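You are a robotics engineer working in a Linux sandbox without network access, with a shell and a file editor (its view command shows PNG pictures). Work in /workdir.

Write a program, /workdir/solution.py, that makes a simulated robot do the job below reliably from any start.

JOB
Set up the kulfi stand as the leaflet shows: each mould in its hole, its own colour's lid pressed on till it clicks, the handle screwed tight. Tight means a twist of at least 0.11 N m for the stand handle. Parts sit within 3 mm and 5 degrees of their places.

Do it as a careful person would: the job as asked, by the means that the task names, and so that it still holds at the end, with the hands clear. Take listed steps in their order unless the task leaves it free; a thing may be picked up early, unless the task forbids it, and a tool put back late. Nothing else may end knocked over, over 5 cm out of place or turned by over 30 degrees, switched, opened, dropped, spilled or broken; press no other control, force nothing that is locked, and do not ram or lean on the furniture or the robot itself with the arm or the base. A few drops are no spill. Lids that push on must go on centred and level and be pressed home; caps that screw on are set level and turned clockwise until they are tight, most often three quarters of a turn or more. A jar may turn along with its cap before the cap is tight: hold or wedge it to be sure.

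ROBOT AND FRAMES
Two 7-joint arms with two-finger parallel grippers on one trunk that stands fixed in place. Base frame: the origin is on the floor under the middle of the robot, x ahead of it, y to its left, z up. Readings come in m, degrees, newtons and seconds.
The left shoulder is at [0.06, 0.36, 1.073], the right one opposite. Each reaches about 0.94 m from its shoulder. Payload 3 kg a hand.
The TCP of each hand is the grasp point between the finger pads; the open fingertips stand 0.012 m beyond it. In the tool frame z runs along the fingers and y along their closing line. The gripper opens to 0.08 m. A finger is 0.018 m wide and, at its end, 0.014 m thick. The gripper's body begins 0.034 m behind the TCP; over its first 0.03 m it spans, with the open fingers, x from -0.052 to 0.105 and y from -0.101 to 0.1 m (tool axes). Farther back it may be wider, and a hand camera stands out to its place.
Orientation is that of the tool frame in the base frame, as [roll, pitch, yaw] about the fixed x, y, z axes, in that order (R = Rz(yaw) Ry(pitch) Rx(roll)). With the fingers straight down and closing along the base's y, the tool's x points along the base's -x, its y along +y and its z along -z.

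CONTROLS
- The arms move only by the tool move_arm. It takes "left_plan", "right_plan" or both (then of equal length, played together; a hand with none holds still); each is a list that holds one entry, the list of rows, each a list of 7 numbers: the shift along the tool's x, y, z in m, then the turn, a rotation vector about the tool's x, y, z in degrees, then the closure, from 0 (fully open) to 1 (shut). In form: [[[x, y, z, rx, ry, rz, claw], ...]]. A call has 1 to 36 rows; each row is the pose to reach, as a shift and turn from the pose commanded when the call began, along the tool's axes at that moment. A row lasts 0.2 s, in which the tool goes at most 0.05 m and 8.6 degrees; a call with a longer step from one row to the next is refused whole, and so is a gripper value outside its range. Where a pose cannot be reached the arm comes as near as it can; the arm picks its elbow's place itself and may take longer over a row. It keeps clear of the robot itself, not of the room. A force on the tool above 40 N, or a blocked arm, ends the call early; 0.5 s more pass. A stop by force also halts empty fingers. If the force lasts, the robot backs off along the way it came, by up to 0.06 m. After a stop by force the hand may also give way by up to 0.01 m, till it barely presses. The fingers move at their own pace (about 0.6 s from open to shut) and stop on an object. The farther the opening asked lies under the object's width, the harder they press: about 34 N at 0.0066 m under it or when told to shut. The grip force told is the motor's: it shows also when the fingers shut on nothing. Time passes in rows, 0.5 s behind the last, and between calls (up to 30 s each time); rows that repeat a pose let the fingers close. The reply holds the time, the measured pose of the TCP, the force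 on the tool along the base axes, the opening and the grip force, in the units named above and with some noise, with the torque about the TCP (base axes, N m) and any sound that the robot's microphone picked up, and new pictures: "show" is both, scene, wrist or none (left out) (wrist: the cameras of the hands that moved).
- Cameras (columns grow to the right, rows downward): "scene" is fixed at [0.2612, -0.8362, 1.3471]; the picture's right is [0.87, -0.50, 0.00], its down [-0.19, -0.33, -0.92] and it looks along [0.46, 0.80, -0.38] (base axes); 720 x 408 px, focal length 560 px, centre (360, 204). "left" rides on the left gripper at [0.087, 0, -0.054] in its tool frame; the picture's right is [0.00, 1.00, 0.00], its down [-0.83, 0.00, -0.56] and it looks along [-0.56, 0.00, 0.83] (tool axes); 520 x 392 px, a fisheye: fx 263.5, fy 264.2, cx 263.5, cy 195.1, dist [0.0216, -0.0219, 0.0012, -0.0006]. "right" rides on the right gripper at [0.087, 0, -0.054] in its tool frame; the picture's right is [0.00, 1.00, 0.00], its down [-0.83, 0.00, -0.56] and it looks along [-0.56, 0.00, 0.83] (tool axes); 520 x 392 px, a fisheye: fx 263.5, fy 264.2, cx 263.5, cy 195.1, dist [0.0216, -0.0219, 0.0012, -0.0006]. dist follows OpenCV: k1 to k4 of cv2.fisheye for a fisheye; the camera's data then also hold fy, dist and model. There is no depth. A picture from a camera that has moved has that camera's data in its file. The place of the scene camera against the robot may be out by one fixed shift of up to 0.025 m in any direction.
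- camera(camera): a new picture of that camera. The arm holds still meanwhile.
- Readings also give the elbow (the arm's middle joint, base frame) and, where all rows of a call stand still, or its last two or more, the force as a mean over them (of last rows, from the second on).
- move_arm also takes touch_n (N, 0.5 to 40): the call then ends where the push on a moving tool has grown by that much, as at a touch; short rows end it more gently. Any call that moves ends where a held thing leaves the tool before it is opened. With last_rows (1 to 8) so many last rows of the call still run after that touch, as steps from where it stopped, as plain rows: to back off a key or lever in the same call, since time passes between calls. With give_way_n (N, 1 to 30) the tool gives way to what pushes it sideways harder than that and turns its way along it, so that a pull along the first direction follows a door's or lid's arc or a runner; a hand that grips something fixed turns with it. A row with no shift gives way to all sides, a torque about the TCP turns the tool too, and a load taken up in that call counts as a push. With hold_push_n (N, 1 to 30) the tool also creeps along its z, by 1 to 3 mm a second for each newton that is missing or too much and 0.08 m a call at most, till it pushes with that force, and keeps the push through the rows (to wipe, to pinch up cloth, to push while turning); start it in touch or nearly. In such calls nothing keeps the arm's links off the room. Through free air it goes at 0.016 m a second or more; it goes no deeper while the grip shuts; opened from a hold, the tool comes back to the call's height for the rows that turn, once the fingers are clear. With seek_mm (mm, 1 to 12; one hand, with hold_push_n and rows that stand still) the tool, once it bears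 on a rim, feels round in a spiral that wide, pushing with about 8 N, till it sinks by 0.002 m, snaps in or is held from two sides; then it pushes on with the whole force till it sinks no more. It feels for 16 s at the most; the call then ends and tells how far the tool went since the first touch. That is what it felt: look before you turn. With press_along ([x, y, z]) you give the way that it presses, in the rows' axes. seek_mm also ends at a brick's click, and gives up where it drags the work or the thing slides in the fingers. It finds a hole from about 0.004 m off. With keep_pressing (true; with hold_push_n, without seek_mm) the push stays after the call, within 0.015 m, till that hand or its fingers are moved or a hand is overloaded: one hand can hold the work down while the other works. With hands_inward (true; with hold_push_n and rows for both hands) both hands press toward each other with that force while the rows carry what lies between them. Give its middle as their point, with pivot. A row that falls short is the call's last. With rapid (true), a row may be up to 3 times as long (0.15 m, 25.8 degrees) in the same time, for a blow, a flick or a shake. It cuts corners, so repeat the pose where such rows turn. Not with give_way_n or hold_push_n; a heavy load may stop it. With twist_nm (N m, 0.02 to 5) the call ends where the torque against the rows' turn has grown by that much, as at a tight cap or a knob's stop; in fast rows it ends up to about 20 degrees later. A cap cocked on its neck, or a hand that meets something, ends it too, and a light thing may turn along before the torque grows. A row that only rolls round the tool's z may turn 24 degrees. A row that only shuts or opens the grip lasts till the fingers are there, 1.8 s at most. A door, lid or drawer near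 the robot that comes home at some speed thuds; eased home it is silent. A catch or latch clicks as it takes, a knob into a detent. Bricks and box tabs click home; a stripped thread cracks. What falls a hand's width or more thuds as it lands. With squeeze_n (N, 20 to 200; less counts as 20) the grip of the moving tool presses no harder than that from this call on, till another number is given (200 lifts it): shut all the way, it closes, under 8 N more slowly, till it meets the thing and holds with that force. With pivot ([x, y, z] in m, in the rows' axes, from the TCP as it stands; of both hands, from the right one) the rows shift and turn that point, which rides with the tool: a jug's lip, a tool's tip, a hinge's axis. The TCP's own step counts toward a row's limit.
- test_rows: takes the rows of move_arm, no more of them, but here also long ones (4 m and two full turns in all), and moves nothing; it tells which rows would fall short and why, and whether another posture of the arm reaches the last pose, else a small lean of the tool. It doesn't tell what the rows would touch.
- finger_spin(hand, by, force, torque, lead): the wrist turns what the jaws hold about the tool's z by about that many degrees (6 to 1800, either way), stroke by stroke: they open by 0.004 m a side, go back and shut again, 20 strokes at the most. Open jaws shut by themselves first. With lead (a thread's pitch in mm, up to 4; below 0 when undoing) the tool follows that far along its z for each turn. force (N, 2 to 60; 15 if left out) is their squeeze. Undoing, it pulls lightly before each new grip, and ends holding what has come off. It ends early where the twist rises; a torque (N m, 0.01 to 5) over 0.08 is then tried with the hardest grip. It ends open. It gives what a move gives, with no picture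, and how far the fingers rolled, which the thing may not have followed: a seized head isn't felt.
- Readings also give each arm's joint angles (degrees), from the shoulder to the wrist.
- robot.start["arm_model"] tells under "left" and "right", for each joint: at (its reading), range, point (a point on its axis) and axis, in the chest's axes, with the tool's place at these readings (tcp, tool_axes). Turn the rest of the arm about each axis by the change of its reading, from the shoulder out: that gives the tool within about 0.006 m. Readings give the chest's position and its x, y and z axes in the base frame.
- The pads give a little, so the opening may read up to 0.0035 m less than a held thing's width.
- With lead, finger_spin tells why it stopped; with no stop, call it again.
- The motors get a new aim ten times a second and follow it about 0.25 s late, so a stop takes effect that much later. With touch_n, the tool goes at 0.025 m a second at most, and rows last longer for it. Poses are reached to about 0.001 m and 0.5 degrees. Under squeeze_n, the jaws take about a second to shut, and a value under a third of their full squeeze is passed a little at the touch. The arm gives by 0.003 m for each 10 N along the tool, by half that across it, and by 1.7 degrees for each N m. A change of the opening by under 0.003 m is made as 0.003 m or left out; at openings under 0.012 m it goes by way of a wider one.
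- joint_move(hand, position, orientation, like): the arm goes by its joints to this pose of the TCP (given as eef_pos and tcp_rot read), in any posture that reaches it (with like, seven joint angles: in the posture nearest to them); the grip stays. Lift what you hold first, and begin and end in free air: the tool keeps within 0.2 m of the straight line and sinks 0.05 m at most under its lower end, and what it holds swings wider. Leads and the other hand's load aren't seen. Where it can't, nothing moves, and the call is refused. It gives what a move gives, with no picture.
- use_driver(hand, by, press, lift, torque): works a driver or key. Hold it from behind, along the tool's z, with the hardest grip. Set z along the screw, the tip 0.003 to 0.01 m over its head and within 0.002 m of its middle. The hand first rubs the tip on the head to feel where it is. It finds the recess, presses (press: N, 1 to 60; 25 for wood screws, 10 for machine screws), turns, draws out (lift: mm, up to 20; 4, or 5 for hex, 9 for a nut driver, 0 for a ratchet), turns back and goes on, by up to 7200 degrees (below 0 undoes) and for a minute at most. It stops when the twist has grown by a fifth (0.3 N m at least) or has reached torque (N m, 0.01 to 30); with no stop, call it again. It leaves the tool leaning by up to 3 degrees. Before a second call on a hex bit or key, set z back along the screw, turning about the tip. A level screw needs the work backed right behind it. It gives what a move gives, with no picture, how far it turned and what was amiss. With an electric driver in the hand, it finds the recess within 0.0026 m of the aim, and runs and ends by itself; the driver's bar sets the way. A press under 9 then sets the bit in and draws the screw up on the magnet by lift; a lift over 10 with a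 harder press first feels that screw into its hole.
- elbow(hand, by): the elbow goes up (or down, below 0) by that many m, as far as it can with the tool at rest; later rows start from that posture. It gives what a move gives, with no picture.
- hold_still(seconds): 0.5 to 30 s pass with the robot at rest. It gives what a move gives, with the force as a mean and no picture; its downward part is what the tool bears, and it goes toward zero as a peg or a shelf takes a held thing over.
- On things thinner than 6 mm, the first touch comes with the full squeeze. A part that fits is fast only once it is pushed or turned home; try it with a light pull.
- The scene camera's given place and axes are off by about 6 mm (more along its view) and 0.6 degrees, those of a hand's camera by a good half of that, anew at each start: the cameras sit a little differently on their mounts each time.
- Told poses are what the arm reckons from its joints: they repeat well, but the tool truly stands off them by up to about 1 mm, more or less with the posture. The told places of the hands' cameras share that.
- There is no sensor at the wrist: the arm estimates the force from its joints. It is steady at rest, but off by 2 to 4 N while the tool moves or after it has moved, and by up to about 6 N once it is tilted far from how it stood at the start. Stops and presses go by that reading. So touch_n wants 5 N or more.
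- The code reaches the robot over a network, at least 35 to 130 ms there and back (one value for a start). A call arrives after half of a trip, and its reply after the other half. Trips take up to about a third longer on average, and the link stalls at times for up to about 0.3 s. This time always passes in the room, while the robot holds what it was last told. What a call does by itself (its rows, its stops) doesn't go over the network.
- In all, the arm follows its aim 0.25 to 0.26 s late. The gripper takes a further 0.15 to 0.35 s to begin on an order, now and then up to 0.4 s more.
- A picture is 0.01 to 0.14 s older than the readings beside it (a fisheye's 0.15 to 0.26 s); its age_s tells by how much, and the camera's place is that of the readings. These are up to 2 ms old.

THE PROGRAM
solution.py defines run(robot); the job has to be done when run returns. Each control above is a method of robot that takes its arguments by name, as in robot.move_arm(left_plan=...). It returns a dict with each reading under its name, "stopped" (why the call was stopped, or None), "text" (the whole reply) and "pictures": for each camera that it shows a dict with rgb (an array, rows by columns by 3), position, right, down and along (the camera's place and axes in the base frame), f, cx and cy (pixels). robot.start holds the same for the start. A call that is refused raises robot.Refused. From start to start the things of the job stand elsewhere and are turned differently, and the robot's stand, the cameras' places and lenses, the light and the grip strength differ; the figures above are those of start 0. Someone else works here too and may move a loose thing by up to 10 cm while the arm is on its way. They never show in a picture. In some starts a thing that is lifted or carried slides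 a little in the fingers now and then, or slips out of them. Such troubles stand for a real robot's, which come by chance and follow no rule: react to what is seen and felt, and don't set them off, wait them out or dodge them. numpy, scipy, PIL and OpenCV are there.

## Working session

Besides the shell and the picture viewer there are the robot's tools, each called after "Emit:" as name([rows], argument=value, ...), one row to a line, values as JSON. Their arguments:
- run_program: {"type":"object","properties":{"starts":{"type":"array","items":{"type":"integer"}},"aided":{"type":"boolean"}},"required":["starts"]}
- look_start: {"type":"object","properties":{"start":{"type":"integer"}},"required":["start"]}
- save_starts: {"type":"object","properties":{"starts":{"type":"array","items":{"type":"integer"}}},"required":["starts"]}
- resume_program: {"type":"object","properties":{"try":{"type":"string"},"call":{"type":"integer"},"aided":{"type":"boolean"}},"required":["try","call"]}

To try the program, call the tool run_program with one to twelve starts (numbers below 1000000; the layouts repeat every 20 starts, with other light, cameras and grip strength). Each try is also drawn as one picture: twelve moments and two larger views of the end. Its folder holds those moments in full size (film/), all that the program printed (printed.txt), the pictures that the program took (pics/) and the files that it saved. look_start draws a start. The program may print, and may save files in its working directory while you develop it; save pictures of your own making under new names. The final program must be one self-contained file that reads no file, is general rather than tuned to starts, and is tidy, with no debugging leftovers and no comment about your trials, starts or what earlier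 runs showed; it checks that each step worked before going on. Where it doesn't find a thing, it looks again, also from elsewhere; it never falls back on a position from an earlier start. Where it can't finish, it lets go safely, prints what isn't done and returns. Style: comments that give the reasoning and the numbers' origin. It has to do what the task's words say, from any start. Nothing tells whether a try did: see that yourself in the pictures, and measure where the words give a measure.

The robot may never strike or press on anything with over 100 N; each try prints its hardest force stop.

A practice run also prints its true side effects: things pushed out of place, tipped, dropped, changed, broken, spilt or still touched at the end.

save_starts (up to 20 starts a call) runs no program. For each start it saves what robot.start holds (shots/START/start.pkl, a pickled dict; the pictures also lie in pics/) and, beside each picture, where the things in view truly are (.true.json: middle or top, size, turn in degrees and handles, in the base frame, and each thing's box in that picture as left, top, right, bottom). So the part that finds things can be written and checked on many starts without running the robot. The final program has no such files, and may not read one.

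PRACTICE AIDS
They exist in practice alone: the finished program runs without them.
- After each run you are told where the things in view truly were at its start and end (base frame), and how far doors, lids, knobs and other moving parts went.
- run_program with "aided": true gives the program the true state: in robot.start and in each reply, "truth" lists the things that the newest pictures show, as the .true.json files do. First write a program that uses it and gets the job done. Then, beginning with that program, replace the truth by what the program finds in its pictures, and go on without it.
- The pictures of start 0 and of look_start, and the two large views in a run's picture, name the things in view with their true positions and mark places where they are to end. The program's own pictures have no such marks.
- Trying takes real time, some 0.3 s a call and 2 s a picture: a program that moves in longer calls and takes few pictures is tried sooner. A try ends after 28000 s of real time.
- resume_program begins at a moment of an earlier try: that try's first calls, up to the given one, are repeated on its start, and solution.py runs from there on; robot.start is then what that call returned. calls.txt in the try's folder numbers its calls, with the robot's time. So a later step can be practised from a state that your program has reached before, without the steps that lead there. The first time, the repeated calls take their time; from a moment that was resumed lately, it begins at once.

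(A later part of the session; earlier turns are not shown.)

Emit:
run_program(starts=[20,27,32,41,48,65,74,99], aided=true)

```text
start 20: the program ran to its end; ended at 569 s after 263 calls; force stops 0; side effects: none; picture: runs/011_start20/film.png
truly, at the start (base frame, m): kulfi stand middle [0.744, -0.002, 0.907], turned -90.0 degrees; green kulfi mould middle [0.783, 0.31, 0.882], turned -88.0 degrees; orange kulfi mould middle [0.783, 0.23, 0.882], turned -88.0 degrees; pink kulfi mould middle [0.783, 0.15, 0.882], turned -88.0 degrees; green kulfi mould middle [0.772, -0.274, 0.882], turned -87.0 degrees; orange kulfi mould middle [0.772, -0.354, 0.882], turned -87.0 degrees; pink kulfi mould middle [0.772, -0.194, 0.882], turned -87.0 degrees; green mould lid middle [0.678, 0.15, 0.873], turned 180.0 degrees; orange mould lid middle [0.678, 0.31, 0.873], turned 180.0 degrees; pink mould lid middle [0.678, 0.23, 0.873], turned 180.0 degrees; green mould lid middle [0.668, -0.274, 0.873], turned -180.0 degrees; orange mould lid middle [0.668, -0.354, 0.873], turned -180.0 degrees; pink mould lid middle [0.668, -0.194, 0.873], turned -180.0 degrees; stand handle middle [0.764, -0.475, 0.902], turned -178.0 degrees; blue tray middle [0.74, 0.23, 0.866], turned -90.0 degrees; grey tray middle [0.73, -0.274, 0.866], turned -90.0 degrees
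truly, at the end (base frame, m): kulfi stand middle [0.742, -0.001, 0.907], turned -96.0 degrees; green kulfi mould middle [0.735, -0.06, 0.916], turned 125.0 degrees; orange kulfi mould middle [0.79, -0.036, 0.916], turned 150.0 degrees; pink kulfi mould middle [0.686, -0.025, 0.916], turned 95.0 degrees; green kulfi mould middle [0.748, 0.059, 0.916], turned 85.0 degrees; orange kulfi mould middle [0.693, 0.034, 0.916], turned 56.0 degrees; pink kulfi mould middle [0.796, 0.024, 0.916], turned 75.0 degrees; green mould lid middle [0.748, 0.059, 0.955], turned -170.0 degrees; orange mould lid middle [0.693, 0.034, 0.955], turned -135.0 degrees; pink mould lid middle [0.796, 0.024, 0.955], turned 124.0 degrees; green mould lid middle [0.735, -0.06, 0.955], turned -171.0 degrees; orange mould lid middle [0.79, -0.036, 0.955], turned -136.0 degrees; pink mould lid middle [0.686, -0.025, 0.955], turned 130.0 degrees; stand handle middle [0.742, -0.001, 0.98], turned -154.0 degrees; grey tray middle [0.73, -0.274, 0.866], turned -90.0 degrees; kitchen scale tare button middle [0.664, 0.425, 0.879], slid to -0.0 (shut 0.0, open 0.002)
truly, parts that move: kitchen scale tare button slides from 0 (shut) to 2 (open) mm: -0 at the start, -0 to -0 on the way, -0 at the end
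570 {0: 'lid', 5: 'lid', 4: 'lid', 3: 'lid', 2: 'lid', 1: 'lid', None: 'handle'} {0, 1, 2, 3, 4, 5} True

start 27: the program ran to its end; ended at 517 s after 240 calls; force stops 0; side effects: none; picture: runs/011_start27/film.png
truly, at the start (base frame, m): kulfi stand middle [0.745, 0.03, 0.907], turned -90.0 degrees; green kulfi mould middle [0.768, 0.354, 0.882], turned -85.0 degrees; orange kulfi mould middle [0.772, 0.274, 0.882], turned -85.0 degrees; pink kulfi mould middle [0.776, 0.194, 0.882], turned -85.0 degrees; green kulfi mould middle [0.77, -0.207, 0.882], turned -88.0 degrees; orange kulfi mould middle [0.769, -0.287, 0.882], turned -88.0 degrees; pink kulfi mould middle [0.771, -0.127, 0.882], turned -88.0 degrees; green mould lid middle [0.672, 0.188, 0.873], turned -177.0 degrees; orange mould lid middle [0.664, 0.348, 0.873], turned -177.0 degrees; pink mould lid middle [0.668, 0.268, 0.873], turned -177.0 degrees; green mould lid middle [0.665, -0.205, 0.873], turned 179.0 degrees; orange mould lid middle [0.664, -0.285, 0.873], turned 179.0 degrees; pink mould lid middle [0.666, -0.125, 0.873], turned 179.0 degrees; stand handle middle [0.719, -0.377, 0.902], turned 179.0 degrees; kitchen scale tare button middle [0.664, 0.475, 0.879], slid to -0.0 (shut 0.0, open 0.002); blue tray middle [0.73, 0.271, 0.866], turned -87.0 degrees
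truly, at the end (base frame, m): kulfi stand middle [0.742, 0.03, 0.907], turned -88.0 degrees; green kulfi mould middle [0.743, -0.029, 0.916], turned 134.0 degrees; orange kulfi mould middle [0.69, 0.059, 0.916], turned 152.0 degrees; pink kulfi mould middle [0.69, -0.002, 0.916], turned 122.0 degrees; green kulfi mould middle [0.741, 0.091, 0.916], turned 91.0 degrees; orange kulfi mould middle [0.794, 0.001, 0.916], turned 61.0 degrees; pink kulfi mould middle [0.793, 0.062, 0.916], turned 75.0 degrees; green mould lid middle [0.741, 0.091, 0.955], turned 175.0 degrees; orange mould lid middle [0.794, 0.001, 0.955], turned 152.0 degrees; pink mould lid middle [0.793, 0.062, 0.955], turned 138.0 degrees; green mould lid middle [0.743, -0.029, 0.955], turned -166.0 degrees; orange mould lid middle [0.69, 0.059, 0.955], turned -131.0 degrees; pink mould lid middle [0.69, -0.002, 0.955], turned 115.0 degrees; stand handle middle [0.707, 0.018, 0.971], turned -131.0 degrees; blue tray middle [0.73, 0.272, 0.866], turned -87.0 degrees; kitchen scale tare button middle [0.664, 0.475, 0.879], slid to -0.0 (shut 0.0, open 0.002)
truly, parts that move: kitchen scale tare button slides from 0 (shut) to 2 (open) mm: -0 at the start, -0 to -0 on the way, -0 at the end
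492 Setback: the right arm fell short.
500 Setback: the right arm fell short.
506 Setback: the right arm fell short.
512 Setback: the right arm fell short.
Traceback (most recent call last):
  File "solution.py", line 1258, in run
    try: _run(_Robot(robot))
         ~~~~^^^^^^^^^^^^^^^
  File "solution.py", line 1187, in run
    job.work()
    ~~~~~~~~^^
  File "solution.py", line 1182, in work
    self.park(arm)
    ~~~~~~~~~^^^^^
  File "solution.py", line 768, in park
    arm.move(*arm.route(self.rest_pose(arm)))
    ~~~~~~~~^^^^^^^^^^^^^^^^^^^^^^^^^^^^^^^^^
  File "solution.py", line 658, in move
    raise Setback(f"the {self.name} arm fell short")
<run_path>.Setback: the right arm fell short

start 32: the program ran to its end; ended at 564 s after 264 calls; force stops 0; side effects: none; picture: runs/011_start32/film.png
truly, at the start (base frame, m): kulfi stand middle [0.597, -0.02, 0.907], turned -13.0 degrees; green kulfi mould middle [0.682, 0.31, 0.882], turned -88.0 degrees; orange kulfi mould middle [0.682, 0.23, 0.882], turned -88.0 degrees; pink kulfi mould middle [0.682, 0.15, 0.882], turned -88.0 degrees; green kulfi mould middle [0.682, -0.27, 0.882], turned -88.0 degrees; orange kulfi mould middle [0.682, -0.35, 0.882], turned -88.0 degrees; pink kulfi mould middle [0.682, -0.19, 0.882], turned -88.0 degrees; green mould lid middle [0.578, 0.15, 0.873], turned 180.0 degrees; orange mould lid middle [0.578, 0.31, 0.873], turned -180.0 degrees; pink mould lid middle [0.578, 0.23, 0.873], turned 180.0 degrees; green mould lid middle [0.578, -0.27, 0.873], turned 180.0 degrees; orange mould lid middle [0.578, -0.35, 0.873], turned 180.0 degrees; pink mould lid middle [0.578, -0.19, 0.873], turned -180.0 degrees; stand handle middle [0.629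, -0.455, 0.902], turned -176.0 degrees; blue tray middle [0.64, 0.23, 0.866], turned -90.0 degrees; grey tray middle [0.64, -0.27, 0.866], turned -90.0 degrees
truly, at the end (base frame, m): kulfi stand middle [0.595, -0.02, 0.907], turned -18.0 degrees; green kulfi mould middle [0.607, -0.079, 0.916], turned 126.0 degrees; orange kulfi mould middle [0.652, -0.038, 0.916], turned 168.0 degrees; pink kulfi mould middle [0.55, -0.061, 0.916], turned 125.0 degrees; green kulfi mould middle [0.582, 0.038, 0.916], turned 99.0 degrees; orange kulfi mould middle [0.537, -0.003, 0.916], turned 60.0 degrees; pink kulfi mould middle [0.64, 0.019, 0.916], turned 70.0 degrees; green mould lid middle [0.582, 0.038, 0.955], turned -138.0 degrees; orange mould lid middle [0.537, -0.003, 0.955], turned 90.0 degrees; pink mould lid middle [0.64, 0.019, 0.955], turned 145.0 degrees; green mould lid middle [0.607, -0.079, 0.955], turned -161.0 degrees; orange mould lid middle [0.652, -0.038, 0.955], turned -112.0 degrees; pink mould lid middle [0.55, -0.061, 0.955], turned 107.0 degrees; stand handle middle [0.595, -0.02, 0.98], turned -150.0 degrees; kitchen scale tare button middle [0.564, 0.425, 0.879], slid to -0.0 (shut 0.0, open 0.002); blue tray middle [0.64, 0.23, 0.866], turned -90.0 degrees
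truly, parts that move: kitchen scale tare button slides from 0 (shut) to 2 (open) mm: -0 at the start, -0 to -0 on the way, -0 at the end
564 {0: 'lid', 5: 'lid', 4: 'lid', 3: 'lid', 2: 'lid', 1: 'lid', None: 'handle'} {0, 1, 2, 3, 4, 5} True

start 41: the program ran to its end; ended at 583 s after 265 calls; force stops 0; side effects: none; picture: runs/011_start41/film.png
truly, at the start (base frame, m): kulfi stand middle [0.741, 0.087, 0.907], turned -82.0 degrees; green kulfi mould middle [0.783, 0.41, 0.882], turned -88.0 degrees; orange kulfi mould middle [0.783, 0.33, 0.882], turned -88.0 degrees; pink kulfi mould middle [0.783, 0.25, 0.882], turned -88.0 degrees; green kulfi mould middle [0.782, -0.17, 0.882], turned -88.0 degrees; orange kulfi mould middle [0.782, -0.25, 0.882], turned -88.0 degrees; pink kulfi mould middle [0.782, -0.09, 0.882], turned -88.0 degrees; green mould lid middle [0.678, 0.25, 0.873], turned 180.0 degrees; orange mould lid middle [0.678, 0.41, 0.873], turned 180.0 degrees; pink mould lid middle [0.678, 0.33, 0.873], turned 180.0 degrees; green mould lid middle [0.678, -0.17, 0.873], turned 180.0 degrees; orange mould lid middle [0.678, -0.25, 0.873], turned 180.0 degrees; pink mould lid middle [0.678, -0.09, 0.873], turned 180.0 degrees; stand handle middle [0.714, -0.354, 0.902], turned -153.0 degrees; grey tray middle [0.74, -0.17, 0.866], turned -90.0 degrees; handle holder middle [0.714, -0.354, 0.869], turned -63.0 degrees
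truly, at the end (base frame, m): kulfi stand middle [0.737, 0.086, 0.907], turned -89.0 degrees; green kulfi mould middle [0.738, 0.026, 0.916], turned 130.0 degrees; orange kulfi mould middle [0.685, 0.115, 0.916], turned 149.0 degrees; pink kulfi mould middle [0.686, 0.055, 0.916], turned 119.0 degrees; green kulfi mould middle [0.736, 0.145, 0.916], turned 92.0 degrees; orange kulfi mould middle [0.789, 0.057, 0.916], turned 63.0 degrees; pink kulfi mould middle [0.788, 0.117, 0.916], turned 80.0 degrees; green mould lid middle [0.736, 0.145, 0.955], turned -173.0 degrees; orange mould lid middle [0.789, 0.057, 0.955], turned 83.0 degrees; pink mould lid middle [0.788, 0.117, 0.955], turned 133.0 degrees; green mould lid middle [0.738, 0.026, 0.955], turned -162.0 degrees; orange mould lid middle [0.685, 0.115, 0.955], turned -121.0 degrees; pink mould lid middle [0.686, 0.055, 0.955], turned 123.0 degrees; stand handle middle [0.737, 0.086, 0.98], turned -125.0 degrees; grey tray middle [0.74, -0.17, 0.866], turned -90.0 degrees; kitchen scale tare button middle [0.664, 0.525, 0.879], slid to -0.0 (shut 0.0, open 0.002)
truly, parts that move: kitchen scale tare button slides from 0 (shut) to 2 (open) mm: -0 at the start, -0 to -0 on the way, -0 at the end
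583 {0: 'lid', 5: 'lid', 4: 'lid', 3: 'lid', 2: 'lid', 1: 'lid', None: 'handle'} {0, 1, 2, 3, 4, 5} True

start 48: the program ran to its end; ended at 606 s after 275 calls; force stops 0; side effects: none; picture: runs/011_start48/film.png
truly, at the start (base frame, m): kulfi stand middle [0.695, 0.03, 0.907], turned -90.0 degrees; green kulfi mould middle [0.718, 0.353, 0.882], turned -88.0 degrees; orange kulfi mould middle [0.718, 0.273, 0.882], turned -88.0 degrees; pink kulfi mould middle [0.718, 0.193, 0.882], turned -88.0 degrees; green kulfi mould middle [0.722, -0.205, 0.882], turned -88.0 degrees; orange kulfi mould middle [0.721, -0.285, 0.882], turned -88.0 degrees; pink kulfi mould middle [0.722, -0.125, 0.882], turned -88.0 degrees; green mould lid middle [0.614, 0.193, 0.873], turned 180.0 degrees; orange mould lid middle [0.614, 0.353, 0.873], turned 180.0 degrees; pink mould lid middle [0.614, 0.273, 0.873], turned 180.0 degrees; green mould lid middle [0.617, -0.203, 0.873], turned 179.0 degrees; orange mould lid middle [0.616, -0.283, 0.873], turned 179.0 degrees; pink mould lid middle [0.618, -0.123, 0.873], turned 179.0 degrees; stand handle middle [0.717, -0.414, 0.902], turned -149.0 degrees; blue tray middle [0.676, 0.273, 0.866], turned -90.0 degrees; grey tray middle [0.679, -0.204, 0.866], turned -91.0 degrees
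truly, at the end (base frame, m): kulfi stand middle [0.693, 0.029, 0.907], turned -95.0 degrees; green kulfi mould middle [0.687, -0.032, 0.916], turned 124.0 degrees; orange kulfi mould middle [0.644, 0.062, 0.916], turned 144.0 degrees; pink kulfi mould middle [0.639, 0.003, 0.916], turned 110.0 degrees; green kulfi mould middle [0.699, 0.088, 0.916], turned 84.0 degrees; orange kulfi mould middle [0.742, -0.006, 0.916], turned 54.0 degrees; pink kulfi mould middle [0.749, 0.054, 0.916], turned 84.0 degrees; green mould lid middle [0.699, 0.088, 0.955], turned 179.0 degrees; orange mould lid middle [0.644, 0.062, 0.955], turned -137.0 degrees; pink mould lid middle [0.749, 0.054, 0.955], turned 124.0 degrees; green mould lid middle [0.687, -0.032, 0.955], turned -172.0 degrees; orange mould lid middle [0.742, -0.006, 0.955], turned -136.0 degrees; pink mould lid middle [0.639, 0.003, 0.955], turned 114.0 degrees; stand handle middle [0.693, 0.029, 0.98], turned -124.0 degrees; blue tray middle [0.675, 0.269, 0.866], turned -91.0 degrees; grey tray middle [0.676, -0.205, 0.866], turned -90.0 degrees
truly, parts that move: kitchen scale tare button slides from 0 (shut) to 2 (open) mm: -0 at the start, -0 to -0 on the way, -0 at the end
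43 Setback: the right hand missed the pink mould.
606 {0: 'lid', 5: 'lid', 4: 'lid', 3: 'lid', 2: 'lid', 1: 'lid', None: 'handle'} {0, 1, 2, 3, 4, 5} True

start 65: the program ran to its end; ended at 581 s after 266 calls; force stops 0; side effects: none; picture: runs/011_start65/film.png
truly, at the start (base frame, m): kulfi stand middle [0.624, 0.044, 0.907], turned -90.0 degrees; green kulfi mould middle [0.683, 0.36, 0.882], turned -88.0 degrees; orange kulfi mould middle [0.683, 0.28, 0.882], turned -88.0 degrees; pink kulfi mould middle [0.683, 0.2, 0.882], turned -88.0 degrees; green kulfi mould middle [0.682, -0.22, 0.882], turned -88.0 degrees; orange kulfi mould middle [0.682, -0.3, 0.882], turned -88.0 degrees; pink kulfi mould middle [0.682, -0.14, 0.882], turned -88.0 degrees; green mould lid middle [0.578, 0.2, 0.873], turned 180.0 degrees; orange mould lid middle [0.578, 0.36, 0.873], turned 180.0 degrees; pink mould lid middle [0.578, 0.28, 0.873], turned 180.0 degrees; green mould lid middle [0.578, -0.22, 0.873], turned 180.0 degrees; orange mould lid middle [0.578, -0.3, 0.873], turned 180.0 degrees; pink mould lid middle [0.578, -0.14, 0.873], turned 180.0 degrees; stand handle middle [0.64, -0.432, 0.902], turned -145.0 degrees; blue tray middle [0.64, 0.28, 0.866], turned -90.0 degrees; kitchen scale tare button middle [0.564, 0.475, 0.879], slid to -0.0 (shut 0.0, open 0.002)
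truly, at the end (base frame, m): kulfi stand middle [0.621, 0.04, 0.907], turned -97.0 degrees; green kulfi mould middle [0.613, -0.02, 0.916], turned 128.0 degrees; orange kulfi mould middle [0.574, 0.076, 0.916], turned 142.0 degrees; pink kulfi mould middle [0.565, 0.016, 0.916], turned 108.0 degrees; green kulfi mould middle [0.628, 0.1, 0.916], turned 82.0 degrees; orange kulfi mould middle [0.669, 0.003, 0.916], turned 54.0 degrees; pink kulfi mould middle [0.676, 0.063, 0.916], turned 73.0 degrees; green mould lid middle [0.628, 0.1, 0.955], turned -162.0 degrees; orange mould lid middle [0.669, 0.003, 0.955], turned -133.0 degrees; pink mould lid middle [0.676, 0.063, 0.955], turned 127.0 degrees; green mould lid middle [0.613, -0.02, 0.955], turned -173.0 degrees; orange mould lid middle [0.574, 0.076, 0.955], turned -138.0 degrees; pink mould lid middle [0.565, 0.016, 0.955], turned 108.0 degrees; stand handle middle [0.621, 0.04, 0.98], turned -117.0 degrees; kitchen scale tare button middle [0.564, 0.475, 0.879], slid to -0.0 (shut 0.0, open 0.002); grey tray middle [0.64, -0.22, 0.866], turned -90.0 degrees
truly, parts that move: kitchen scale tare button slides from 0 (shut) to 2 (open) mm: -0 at the start, -0 to -0 on the way, -0 at the end
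580 {0: 'lid', 5: 'lid', 4: 'lid', 3: 'lid', 2: 'lid', 1: 'lid', None: 'handle'} {0, 1, 2, 3, 4, 5} True

start 74: the program ran to its end; ended at 595 s after 278 calls; force stops 0; side effects: none; picture: runs/011_start74/film.png
truly, at the start (base frame, m): kulfi stand middle [0.645, 0.08, 0.907], turned -90.0 degrees; green kulfi mould middle [0.674, 0.399, 0.882], turned -90.0 degrees; orange kulfi mould middle [0.671, 0.319, 0.882], turned -90.0 degrees; pink kulfi mould middle [0.668, 0.24, 0.882], turned -90.0 degrees; green kulfi mould middle [0.68, -0.158, 0.882], turned -86.0 degrees; orange kulfi mould middle [0.682, -0.238, 0.882], turned -86.0 degrees; pink kulfi mould middle [0.678, -0.078, 0.882], turned -86.0 degrees; green mould lid middle [0.563, 0.244, 0.873], turned 178.0 degrees; orange mould lid middle [0.57, 0.404, 0.873], turned 178.0 degrees; pink mould lid middle [0.567, 0.324, 0.873], turned 178.0 degrees; green mould lid middle [0.575, -0.16, 0.873], turned -179.0 degrees; orange mould lid middle [0.577, -0.24, 0.873], turned -179.0 degrees; pink mould lid middle [0.573, -0.08, 0.873], turned -179.0 degrees; stand handle middle [0.665, -0.344, 0.902], turned 173.0 degrees; grey tray middle [0.637, -0.159, 0.866], turned -89.0 degrees; handle holder middle [0.665, -0.344, 0.869], turned -97.0 degrees
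truly, at the end (base frame, m): kulfi stand middle [0.643, 0.08, 0.907], turned -97.0 degrees; green kulfi mould middle [0.635, 0.022, 0.916], turned 132.0 degrees; orange kulfi mould middle [0.594, 0.115, 0.916], turned 132.0 degrees; pink kulfi mould middle [0.587, 0.058, 0.916], turned 110.0 degrees; green kulfi mould middle [0.649, 0.139, 0.916], turned 82.0 degrees; orange kulfi mould middle [0.69, 0.045, 0.916], turned 33.0 degrees; pink kulfi mould middle [0.697, 0.104, 0.916], turned 79.0 degrees; green mould lid middle [0.649, 0.139, 0.955], turned 176.0 degrees; orange mould lid middle [0.69, 0.045, 0.955], turned -146.0 degrees; pink mould lid middle [0.697, 0.104, 0.955], turned 120.0 degrees; green mould lid middle [0.635, 0.022, 0.955], turned 178.0 degrees; orange mould lid middle [0.594, 0.115, 0.955], turned -144.0 degrees; pink mould lid middle [0.587, 0.058, 0.955], turned 112.0 degrees; stand handle middle [0.643, 0.08, 0.98], turned -159.0 degrees; blue tray middle [0.629, 0.32, 0.866], turned -92.0 degrees; kitchen scale tare button middle [0.564, 0.525, 0.879], slid to -0.0 (shut 0.0, open 0.002)
truly, parts that move: kitchen scale tare button slides from 0 (shut) to 2 (open) mm: -0 at the start, -0 to -0 on the way, -0 at the end
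364 Setback: the right hand missed the green lid.
595 {0: 'lid', 5: 'lid', 4: 'lid', 3: 'lid', 2: 'lid', 1: 'lid', None: 'handle'} {0, 1, 2, 3, 4, 5} True

start 99: the program ran to its end; ended at 773 s after 394 calls; force stops 1, the hardest at 40 N; side effects: none; picture: runs/011_start99/film.png
truly, at the start (base frame, m): kulfi stand middle [0.633, 0.081, 0.907], turned -85.0 degrees; green kulfi mould middle [0.667, 0.421, 0.882], turned -87.0 degrees; orange kulfi mould middle [0.668, 0.341, 0.882], turned -87.0 degrees; pink kulfi mould middle [0.669, 0.261, 0.882], turned -87.0 degrees; green kulfi mould middle [0.671, -0.181, 0.882], turned -87.0 degrees; orange kulfi mould middle [0.671, -0.261, 0.882], turned -87.0 degrees; pink kulfi mould middle [0.67, -0.101, 0.882], turned -87.0 degrees; green mould lid middle [0.565, 0.259, 0.873], turned -179.0 degrees; orange mould lid middle [0.563, 0.419, 0.873], turned -179.0 degrees; pink mould lid middle [0.564, 0.339, 0.873], turned -179.0 degrees; green mould lid middle [0.566, -0.182, 0.873], turned -180.0 degrees; orange mould lid middle [0.567, -0.262, 0.873], turned -180.0 degrees; pink mould lid middle [0.566, -0.102, 0.873], turned -180.0 degrees; stand handle middle [0.637, -0.372, 0.902], turned 171.0 degrees; blue tray middle [0.626, 0.34, 0.866], turned -89.0 degrees; grey tray middle [0.628, -0.182, 0.866], turned -90.0 degrees
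truly, at the end (base frame, m): kulfi stand middle [0.642, 0.078, 0.907], turned -94.0 degrees; green kulfi mould middle [0.637, 0.019, 0.916], turned 131.0 degrees; orange kulfi mould middle [0.669, 0.339, 0.882], turned -87.0 degrees; pink kulfi mould middle [0.588, 0.052, 0.916], turned 104.0 degrees; green kulfi mould middle [0.647, 0.138, 0.916], turned 69.0 degrees; orange kulfi mould middle [0.692, 0.045, 0.916], turned 22.0 degrees; pink kulfi mould middle [0.695, 0.103, 0.916], turned 74.0 degrees; green mould lid middle [0.649, 0.137, 0.961], turned 171.0 degrees; orange mould lid middle [0.692, 0.045, 0.955], turned -131.0 degrees; pink mould lid middle [0.695, 0.103, 0.955], turned 130.0 degrees; green mould lid middle [0.637, 0.019, 0.955], turned -169.0 degrees; orange mould lid middle [0.568, -0.255, 0.873], turned -179.0 degrees; pink mould lid middle [0.588, 0.052, 0.955], turned 172.0 degrees; stand handle middle [0.642, 0.078, 0.98], turned -158.0 degrees; blue tray middle [0.627, 0.337, 0.866], turned -89.0 degrees; grey tray middle [0.628, -0.175, 0.866], turned -89.0 degrees
truly, parts that move: kitchen scale tare button slides from 0 (shut) to 2 (open) mm: -0 at the start, -0 to -0 on the way, -0 at the end
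221 Setback: the left hand missed the orange mould.
234 Setback: the left hand missed the orange mould.
248 Setback: the left hand missed the orange mould.
262 Setback: the left hand missed the orange mould.
482 Setback: the green lid does not go on.
513 Setback: no loose green lid was found.
542 Setback: no loose green lid was found.
571 Setback: no loose green lid was found.
592 Setback: the white handle is not clear from close by.
614 Setback: the white handle is not clear from close by.
635 Setback: the white handle is not clear from close by.
773 {0: 'lid', 5: 'lid', 4: 'lid', 3: 'lid', 1: 'mould', None: 'handle'} {0, 3, 4, 5} True
```

```bash
cd /workdir; cat > dev/lg.sh <<'EOF'
# lg.sh run from to : condensed log lines between two sim times
awk -v a=$2 -v b=$3 '$1+0>=a && $1+0<=b' /workdir/runs/$1/log.txt | grep -v VIEW | sed -E 's/\.0([],])/\1/g; s/set_(mould|lid|handle)\///; s/ +/ /g; s/, /,/g' | cut -c1-${4:-230}
EOF
sh dev/lg.sh 011_start27 455 502 300
```

```text
 457.5 #198 l lower_on/line_up 11 [741.1,91.3,1012.3] [179.6,9.9,170.1] w 0.0454 F [0.4,1.6,1.3] T -0.02 q [20,30,2,87,-5,53,15] miss [-0.1,0.3,-0.6]
 457.5 #198 HELD lid q 0.67 change [1.2,-0,-1.7] [-0.1,-0.9,0] | fit err [0.3,0.7,2.5] tilt 0.9/0 | prior err [1.7,0.4,1.1] tilt 0.4/0 
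 457.5 #198 STAND q 0.69 moved 1.3 err [-0.6,1.8,2.8] tilt 0.1/0 yaw 31.4
 458.9 #199 l lower_on 2 [741.8,91.6,987] [-179.8,9.2,170.1] w 0.0454 F [-0.3,0.2,0] T -0.14 q [20,32,3,87,-4,51,14] miss [0,0.2,-1.2]
 461.8 #200 l lower_on 10 {'touch_n': 7} [742.5,91,966.8] [-179.8,9.3,170.1] w 0.0454 F [-0.4,-0.7,0.6] T -0.05 q [20,34,3,88,-4,49,14] stopped in row 10 (left hand): the force on the tool changed by as much as was asked; the commanded pose now lies on the row's line,as far along as t miss [0.7,-0.4
 464.0 #201 l press_lid 8 {'hold_push_n': 24} [742.5,91.2,965.4] [-179.8,9.9,170.1] w 0.0454 F [-5,1.7,23.9] T -0.09 q [20,34,3,89,-4,48,14] heard: snap
 465.0 #202 l press_lid 1 [742.6,91.1,965.4] [-179.9,9.8,170.1] w 0.0454 F [-2.3,0.3,13.3] T -0.09 q [20,34,3,89,-4,48,14] miss [0.1,-0.1,0]
 466.8 #203 l back_out_and_look/let_go 2 [742.6,91,965.5] [-179.9,9.8,170.1] w 0.0542 F [-0.5,-0.2,-0.2] T -0.03 q [20,34,3,89,-4,48,14]
 468.5 #204 l back_out_and_look 5 [742.8,90.8,1031.7] [179.9,9.4,170.1] w 0.0542 F [-0.7,0.2,-1.4] T -0.03 q [20,30,3,84,-4,57,14] miss [0.2,-0.4,-8.7]
 468.5 #204 STAND q 0.78 moved 0.8 err [-0.3,1.4,3] tilt 0.1/0 yaw 31.1
 468.5 #204 SEATED 1 lid True q 0.84 [-0.2,0.1,-0]
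 468.5 #204 PLACE right handle None merit 12.0 yaw 30 lean 10
 470.9 #205 l park 8 [672.6,342.1,1114.6] [-179.8,4.7,179.8] w 0.0542 F [-0.6,-1,-1.7] T -0.02 q [6,7,-4,104,1,64,1] miss [1,0.7,-0.4]
 470.9 #205 PICK right handle white merit 12.0 [0,-10,0] err [3.1,-1.1,0] tilt 0.0/0
 472.9 #206 r pick 7 [711.7,-378.1,1000.9] [-179.9,10.2,-179.9] w 0.08 F [-1.3,0.4,-1.5] T -0.04 q [6,17,-8,110,4,43,-4] miss [1.8,0,0.5]
 472.9 #206 PICK right handle white merit 12.0 [0,-10,0] err [4.6,0.5,0] tilt 0.0/0
 474.3 #207 r pick 1 [715.9,-376.4,980.9] [-179.9,10.2,-179.9] w 0.05 F [0.5,-1.4,-0.1] T 0.07 q [6,19,-8,110,4,41,-4] miss [1,0.1,0.1]
 476.9 #208 r pick 10 {'touch_n': 10} [723.5,-376.5,931.6] [-179.9,10.2,-179.9] w 0.05 F [-0.4,-0.2,0.2] T 0.23 q [6,25,-7,109,6,36,-5] miss [-0.1,-0,0.1]
 478.4 #209 r pick/take 2 {'squeeze_n': 200} [723.6,-376.5,931.2] [-179.9,10.2,-179.9] w 0.0311 F [-0.3,-0.5,0.5] T 0.19 q [6,25,-7,109,6,36,-5]
 479.6 #210 r pick 3 [723.4,-376.4,961.4] [-179.9,10.2,-179.9] w 0.0311 F [0.1,1.1,-1.5] T -0.07 q [6,22,-8,108,5,40,-5] miss [-0.2,0.1,-0.2]
 479.6 #210 PLACE right handle None merit 12.0 yaw 30 lean 10
 483.4 #211 r lower_on/line_up 16 [741.5,30.9,1056.2] [179.7,10,-150.2] w 0.0311 F [0.1,-0.7,-0.9] T 0.11 q [26,41,5,63,-4,66,1] miss [-0.1,-0.4,-0.5]
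 483.4 #211 HELD handle q 0.74 change [7.1,0.9,-1.5] [0.5,-8.4,-0.1] | fit err [1.6,1.6,-0.3] tilt 8.2/0 | prior err [3.4,2,-1] tilt 0.3/0 
 483.4 #211 STAND q 0.92 moved 1.3 err [0.3,0.9,2.9] tilt 0.1/0 yaw 31.5
 485.1 #212 r lower_on 3 [747.8,33,1031.8] [179.4,1.6,-149.7] w 0.0311 F [0.2,-0.9,-0.1] T 0.02 q [28,57,5,36,-4,85,0] miss [0.1,0,-0.6]
 487.3 #213 r lower_on 10 {'touch_n': 7} [747.3,33,1020.4] [179.4,1.9,-149.7] w 0.0311 F [-1.6,0.2,-1.4] T 0.23 q [27,55,5,42,-4,82,0] stopped in row 8 (right hand): the force on the tool changed by as much as was asked; the commanded pose now lies on the row's line,as far along as t miss [-0.4,0,16
 489.3 #214 r lower_on 1 [746.1,31.5,1054.5] [179.8,2,-150.1] w 0.0311 F [-1.8,-1.2,-1.6] T 0.08 q [22,61,25,28,-22,91,4] miss [-1.2,-1.5,-0.9]
 489.3 #214 PLACE right handle None merit 12.0 yaw 30 lean 10
 490.6 #215 r lower_on/line_up 3 [736.4,26.5,1054.9] [179.4,1.5,-150.2] w 0.0311 F [0.7,-1,-0.9] T 0.14 q [27,70,27,9,-25,100,1] miss [1.7,0.9,-0.5]
 490.6 #215 HELD handle q 0.70 change [-1.4,-0.1,-4.1] [-0.1,4.6,0] | fit err [0.3,0.3,3.2] tilt 4.9/9 | prior err [1.8,1.2,-1] tilt 0.3/9 
 490.6 #215 STAND q 0.92 moved 0.5 err [0.7,1.1,3] tilt 0.1/0 yaw 31.5
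 491.9 #216 r lower_on 2 [742.8,29.8,1046.2] [179.5,3.3,-150.1] w 0.0311 F [0.9,-1.5,-0.7] T 0.0 q [27,73,35,6,-34,99,1] right hand out of reach,approached as far as the arm can: row 1 (row 1: joint 4 at its end (1 is at the shoulder); short by 0.018 m and 3.0 degrees) miss [-5.1,-3.3,17.5]
 491.9 #216 PRINT Setback: the right arm fell short.
 492.9 #217 l recover 2 [668.8,341.5,1154] [-180,4.7,179.8] w 0.0542 F [-0.1,-0.4,-1.3] T -0.12 q [6,6,-4,100,0,69,1] miss [0.1,-0.3,-0.6]
 494.7 #218 r recover/let_go 2 [742.1,29.8,1046.2] [179.5,3.2,-150.1] w 0.08 F [-0.6,-0.7,-1.5] T 0.02 q [27,73,35,6,-34,99,1]
 495.8 #219 r recover 2 [731.8,23.8,1085] [179.5,3.2,-150.1] w 0.08 F [0.2,-0.1,0.2] T 0.07 q [28,70,35,5,-33,102,1] miss [-0.5,0.4,-1.1]
 496.8 #220 l recover 1 [673.2,341.2,1115] [-179.9,4.6,179.8] w 0.0542 F [0.2,0.8,-0.9] T -0.08 q [6,7,-4,104,0,64,1] miss [0.5,0.2,-0]
 497.6 #221 r recover 8 [732.4,21.6,1087] [179.4,3.1,-150.1] w 0.08 F [1,-0.7,0.6] T 0.07 q [27,70,43,6,-41,103,1] right hand out of reach,approached as far as the arm can: row 1 (row 1: joint 4 at its end (1 is at the shoulder); short by 0.037 m and 4.0 degrees) miss [59.7,300.6,-28]
 498.9 #222 l choose_part/loose_parts 3 [672.8,340.6,1114.9] [180,5.1,-179.8] w 0.08 F [0.8,0,0] T -0.1 q [6,7,-4,105,0,63,2] miss [0.1,-0.4,-0.1]
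 499.9 #223 r choose_part/loose_parts 10 [732.3,18.5,1087] [179.5,2.8,-150.8] w 0.08 F [0.8,-1.5,1] T 0.1 q [26,70,48,6,-46,103,2] right hand out of reach,approached as far as the arm can: row 1 (row 1: joint 4 at its end (1 is at the shoulder); short by 0.036 m and 3.0 degrees) miss [59.6,297.5,-28
 499.9 #223 PRINT Setback: the right arm fell short.
 500.9 #224 l recover 2 [669.4,341.2,1155.1] [180,5.1,-179.8] w 0.08 F [0.4,1.1,-2.3] T -0.11 q [6,5,-4,101,0,69,2] miss [0.2,0.4,0.3]
```

```bash
cd /workdir && sh dev/lg.sh 011_start48 33 60; echo; sh dev/lg.sh 011_start74 352 378; echo; sh dev/lg.sh 011_start99 211 235
```

```text
 34.6 #12 r pick 10 [727.2,-146.7,958.2] [166,0.3,157] w 0.08 F [0.3,1.2,-0.4] T 0.18 q [23,29,-8,98,21,46,26] miss [-0.1,0.1,-0.1]
 34.6 #12 PICK right mould pink merit 4.8 [-24,-0,14] err [0.1,0.2,-0.1] tilt 81.1/81
 36.0 #13 r pick 1 [726.7,-142.2,939.3] [166,0.3,156.5] w 0.073 F [0.3,0.8,-0.1] T 0.19 q [24,31,-8,98,21,44,26] miss [-0.4,0.1,0.2]
 38.8 #14 r pick 11 {'touch_n': 10} [731.9,-131.5,890.6] [166,0.3,156.5] w 0.073 F [0.1,-0.2,0.7] T 0.28 q [23,36,-7,96,22,40,25] miss [-0.2,-0.1,0.1]
 41.5 #15 r pick/take 2 {'squeeze_n': 24} [732,-131.6,891] [166,0.3,156.5] w 0.042 F [0.5,-0.6,0.5] T 0.22 q [23,36,-7,96,22,40,25]
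 43.0 #16 r pick/take 2 [731.9,-131.7,890.9] [166,0.3,156.5] w 0.06 F [0.5,-0.6,0.5] T 0.24 q [23,36,-7,96,22,40,25]
 43.0 #16 PRINT Setback: the right hand missed the pink mould.
 44.0 #17 l recover 2 [621.8,340,1150.8] [179.9,4.8,-179.6] w 0.08 F [0.2,1.9,0.6] T -0.3 q [16,-3,-14,111,-1,67,3] miss [0,0.3,-1.1]
 45.0 #18 r recover 1 [727.7,-140,929.7] [165.9,0.3,156.5] w 0.06 F [-1.1,-0.2,0.2] T 0.08 q [23,32,-8,98,21,43,26] miss [-0.3,0.2,0.3]
 45.8 #19 l recover 1 [625.7,339.5,1112.4] [180,5,179.9] w 0.08 F [0.4,0.7,-0.2] T -0.34 q [16,-1,-14,115,-0,61,2] miss [0.5,-0.1,0.5]
 48.4 #20 r recover 9 [625.8,-280,1112] [-179.8,4.9,180] w 0.06 F [-0.4,0.8,-0.2] T -0.02 q [21,-0,-12,114,-1,62,9] miss [0.6,0.4,0.1]
 48.4 #20 PLACE left mould 0 merit 12.0 yaw -25 lean 10
 48.4 #20 PICK right mould pink merit 4.8 [-24,-0,14] err [9.1,-4.8,-0.1] tilt 81.1/81
 51.1 #21 r pick 10 [725.1,-146.3,958.1] [166.3,0.3,156.3] w 0.08 F [0.1,0.1,-0.7] T 0.04 q [24,29,-9,98,20,46,27] miss [-0,0.4,-0.4]
 51.1 #21 PICK right mould pink merit 10.1 [-38,-0,14] err [-0.6,-0.3,0.2] tilt 81.2/81
 52.9 #22 r pick 4 [710.5,-142.4,959.1] [166.1,0.1,142.2] w 0.08 F [-0.5,0.1,0.3] T -0.1 q [28,26,-12,104,20,41,42] miss [0.5,-0.1,0.3]
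 52.9 #22 PICK right mould pink merit 9.7 [-37,-0,14] err [-0.6,-0.2,0.1] tilt 81.4/81
 54.3 #23 r pick 1 [713,-138.2,939.5] [166.1,0.5,142.8] w 0.0691 F [-0.5,-1.6,-0.3] T 0.03 q [28,28,-11,103,20,39,41] miss [-0.1,0.3,0.2]
 57.1 #24 r pick 11 {'touch_n': 10} [720.3,-128.8,890.5] [166.2,0.1,142.4] w 0.0691 F [-0.4,0.6,0.4] T 0.11 q [27,34,-9,101,22,36,40] miss [-0.2,0.3,-0.2]
 59.3 #25 r pick/take 2 {'squeeze_n': 24} [720.1,-129.6,891.4] [166.2,0.3,142.6] w 0.0341 F [0.1,0,0.2] T 0.01 q [27,34,-10,101,22,35,40] stopped in row 1 (right hand): the held thing left the tool; the commanded pose is now the m

 355.0 #156 l park 11 [571.4,389.2,1112.8] [-179.7,4.9,-179.9] w 0.0545 F [0.2,1.1,0] T 0.02 q [7,-11,-10,125,-2,60,-2] miss [1.1,-1,-0.9]
 355.0 #156 PICK right lid green merit 12.0 [0,-10,0] err [-0.5,0.3,-0] tilt 0.0/0
 357.2 #157 r pick 8 [562.2,-159.4,950.6] [-180,10,179.8] w 0.0797 F [0.3,0.1,-1] T 0.03 q [43,5,-21,135,-4,31,26] miss [-0.1,0.3,0.2]
 357.2 #157 PICK right lid green merit 12.0 [0,-10,0] err [0.3,-0,0.3] tilt 0.1/0
 358.6 #158 r pick 1 [567.6,-160.2,930.9] [-179.9,10,179.9] w 0.054 F [-0.3,0.1,2.5] T 0.12 q [42,8,-20,134,-2,28,24] miss [1,-0.2,-0.1]
 361.1 #159 r pick 10 {'touch_n': 10} [575.6,-160.1,881.8] [-179.9,10,179.9] w 0.054 F [-0.7,0.3,2.6] T 0.24 q [40,16,-18,133,2,22,22] miss [0.3,-0.1,0]
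 362.9 #160 r pick/take 2 {'squeeze_n': 200} [575.6,-160,882] [-179.9,10,-179.7] w 0.0 F [-0.4,0.2,2.3] T 0.25 q [40,16,-18,133,2,22,21]
 364.5 #161 r pick/take 2 [575.6,-160,882] [-179.9,10,-179.7] w 0.0599 F [-0.5,0.2,2.3] T 0.26 q [40,16,-18,133,2,22,21]
 364.5 #161 PRINT Setback: the right hand missed the green lid.
 366.3 #162 l recover 2 [567.2,390.3,1153.1] [-179.7,4.9,-179.9] w 0.0545 F [0,1.1,-0.1] T -0.12 q [7,-12,-10,121,-2,66,-2] miss [-0.2,0.5,-0]
 367.3 #163 r recover 2 [568.5,-159.8,921.6] [-180,10.2,-179.8] w 0.0599 F [0.2,0,-0.3] T -0.23 q [42,10,-19,134,-2,27,24] miss [0,0.2,0.4]
 368.1 #164 l recover 1 [570.7,390.2,1114] [179.8,5,-179.9] w 0.0545 F [0,0.8,0.6] T -0.06 q [7,-11,-10,126,-2,60,-2] miss [0.4,-0,0.3]
 370.1 #165 r recover 7 [570.4,-230.3,1113.6] [179.9,5.1,180] w 0.0599 F [1.4,0.5,0.6] T 0.0 q [42,-9,-27,123,-6,61,19] miss [0.1,-0.5,-0.1]
 370.1 #165 PLACE right lid 4 merit 12.0 yaw 15 lean 10
 370.1 #165 PICK right lid green merit 12.0 [0,-10,0] err [-43.7,35,0.3] tilt 0.1/0
 372.3 #166 r pick 8 [562.6,-160.1,950.1] [179.9,9.6,179.9] w 0.0799 F [-0.4,1.1,1.5] T 0.04 q [43,6,-21,134,-3,31,25] miss [-0.5,-0.1,-0.6]
 372.3 #166 PICK right lid green merit 12.0 [5,-10,0] err [-0.6,-0,0.2] tilt 0.1/0
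 375.1 #167 r pick 10 [606.8,-196.4,951.3] [-179.9,10.1,-174.7] w 0.0799 F [-0.1,0.3,1.4] T 0.11 q [38,10,-21,129,2,32,10] miss [0.5,-0.3,0.7]
 375.1 #167 PICK right lid green merit 12.0 [5,-10,0] err [-0.6,0,0.3] tilt 0.2/0
 376.5 #168 r pick 1 [609.7,-195.9,931.3] [-179.9,10,-175.1] w 0.0539 F [-0.3,0,0.3] T 0.05 q [41,13,-24,129,6,30,8] miss [-0,-0.2,0.2]

 211.9 #91 r park 8 [559.1,-228.1,1104.3] [179.7,4.8,-179.9] w 0.0504 F [-1,1.3,-0.6] T -0.11 q [36,-10,-20,125,-5,59,18] miss [-0.9,-0.8,-1]
 211.9 #91 PICK left mould orange merit 12.0 [1,-10,0] err [-4.6,5.1,-0.4] tilt 81.0/80
 214.3 #92 l pick 9 [664,341.6,957.4] [179.8,9.9,-179.6] w 0.08 F [0.9,-1.1,0.1] T -0.03 q [26,15,-24,122,9,35,-4] miss [-0.2,0.5,0.1]
 214.3 #92 PICK left mould orange merit 12.0 [2,-10,0] err [-0.9,-0.7,-4.5] tilt 81.0/80
 215.6 #93 l pick 1 [671.4,335.1,933.5] [-179.8,10.1,-178] w 0.056 F [-0.5,-1,-0.3] T -0.07 q [25,18,-23,121,12,33,-3] miss [-0,-0.2,-0.1]
 218.2 #94 l pick 10 {'touch_n': 10} [680.3,335.5,884.4] [179.8,9.8,-178.1] w 0.056 F [0.8,-1.1,0.8] T 0.0 q [23,25,-20,119,15,28,-6] miss [0.2,-0.1,0.1]
 219.7 #95 l pick/take 2 {'squeeze_n': 24} [680.2,335.5,884.4] [179.8,9.8,-178.1] w 0.0479 F [0.2,-3.3,0.8] T 0.15 q [23,25,-20,119,15,28,-6]
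 220.9 #96 l pick/take 2 [680.2,335.6,884.4] [179.8,9.8,-178.1] w 0.0598 F [0.8,-1,0.5] T 0.02 q [23,25,-20,119,15,28,-6]
 220.9 #96 PRINT Setback: the left hand missed the orange mould.
 221.6 #97 l recover 1 [673.5,335.4,923.4] [179.8,9.8,-178.1] w 0.0598 F [0.5,-1.4,-0.8] T -0.08 q [24,20,-22,120,12,32,-3] miss [0.2,0.1,-0.4]
 222.6 #98 r recover 2 [555.2,-228.5,1143.2] [179.8,4.8,-179.9] w 0.0504 F [-0.8,0.5,-2.3] T -0.02 q [36,-12,-19,122,-6,65,19] miss [-1,-0.7,-1.4]
 224.7 #99 l recover 8 [559.8,392.6,1104.6] [-179.8,5.1,179.8] w 0.0598 F [1.6,-0.1,-0.3] T 0.01 q [27,-14,-29,128,-7,59,2] miss [-0.2,-0.1,-0.7]
 225.5 #100 r recover 1 [559.9,-227.9,1105.7] [179.8,5.2,179.6] w 0.0504 F [-0.6,0.5,-0.8] T 0.03 q [35,-10,-19,125,-5,59,19] miss [-0.1,-0.6,0.4]
 225.5 #100 PLACE right mould 2 merit 12.0 yaw 50 lean 10
 225.5 #100 PICK left mould orange merit 12.0 [2,-10,0] err [0.1,-2.7,-4.5] tilt 81.0/80
 227.9 #101 l pick 9 [667.9,336.3,953.5] [179.9,10,-178.2] w 0.0798 F [0.3,-1.7,0.9] T 0.13 q [26,16,-24,121,9,35,-2] miss [-0,1.1,0.2]
 227.9 #101 PICK left mould orange merit 12.0 [2,-10,0] err [0.1,-1.4,-5.2] tilt 81.0/80
 229.3 #102 l pick 1 [671.2,337.2,933.3] [179.9,10.1,-178.2] w 0.0558 F [0.3,-0.1,0] T 0.04 q [25,18,-23,121,11,33,-4] miss [-0.2,0.6,0.4]
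 232.0 #103 l pick 11 {'touch_n': 10} [679.7,336.4,883] [179.9,10.1,-178.2] w 0.0558 F [0.4,-1.2,0.6] T 0.1 q [24,25,-22,119,17,28,-7] miss [-0.3,-0.5,-0.6]
 233.4 #104 l pick/take 2 {'squeeze_n': 24} [680,336.1,883.1] [-179.9,9.9,-178.3] w 0.0479 F [-1.5,-2.4,0.5] T 0.21 q [24,25,-21,119,17,28,-7]
 234.5 #105 l pick/take 2 [680.1,336.3,883.2] [-179.9,9.9,-178.3] w 0.0598 F [0.7,-1,0.2] T 0.07 q [24,25,-21,119,17,28,-7]
 234.5 #105 PRINT Setback: the left hand missed the orange mould.
```

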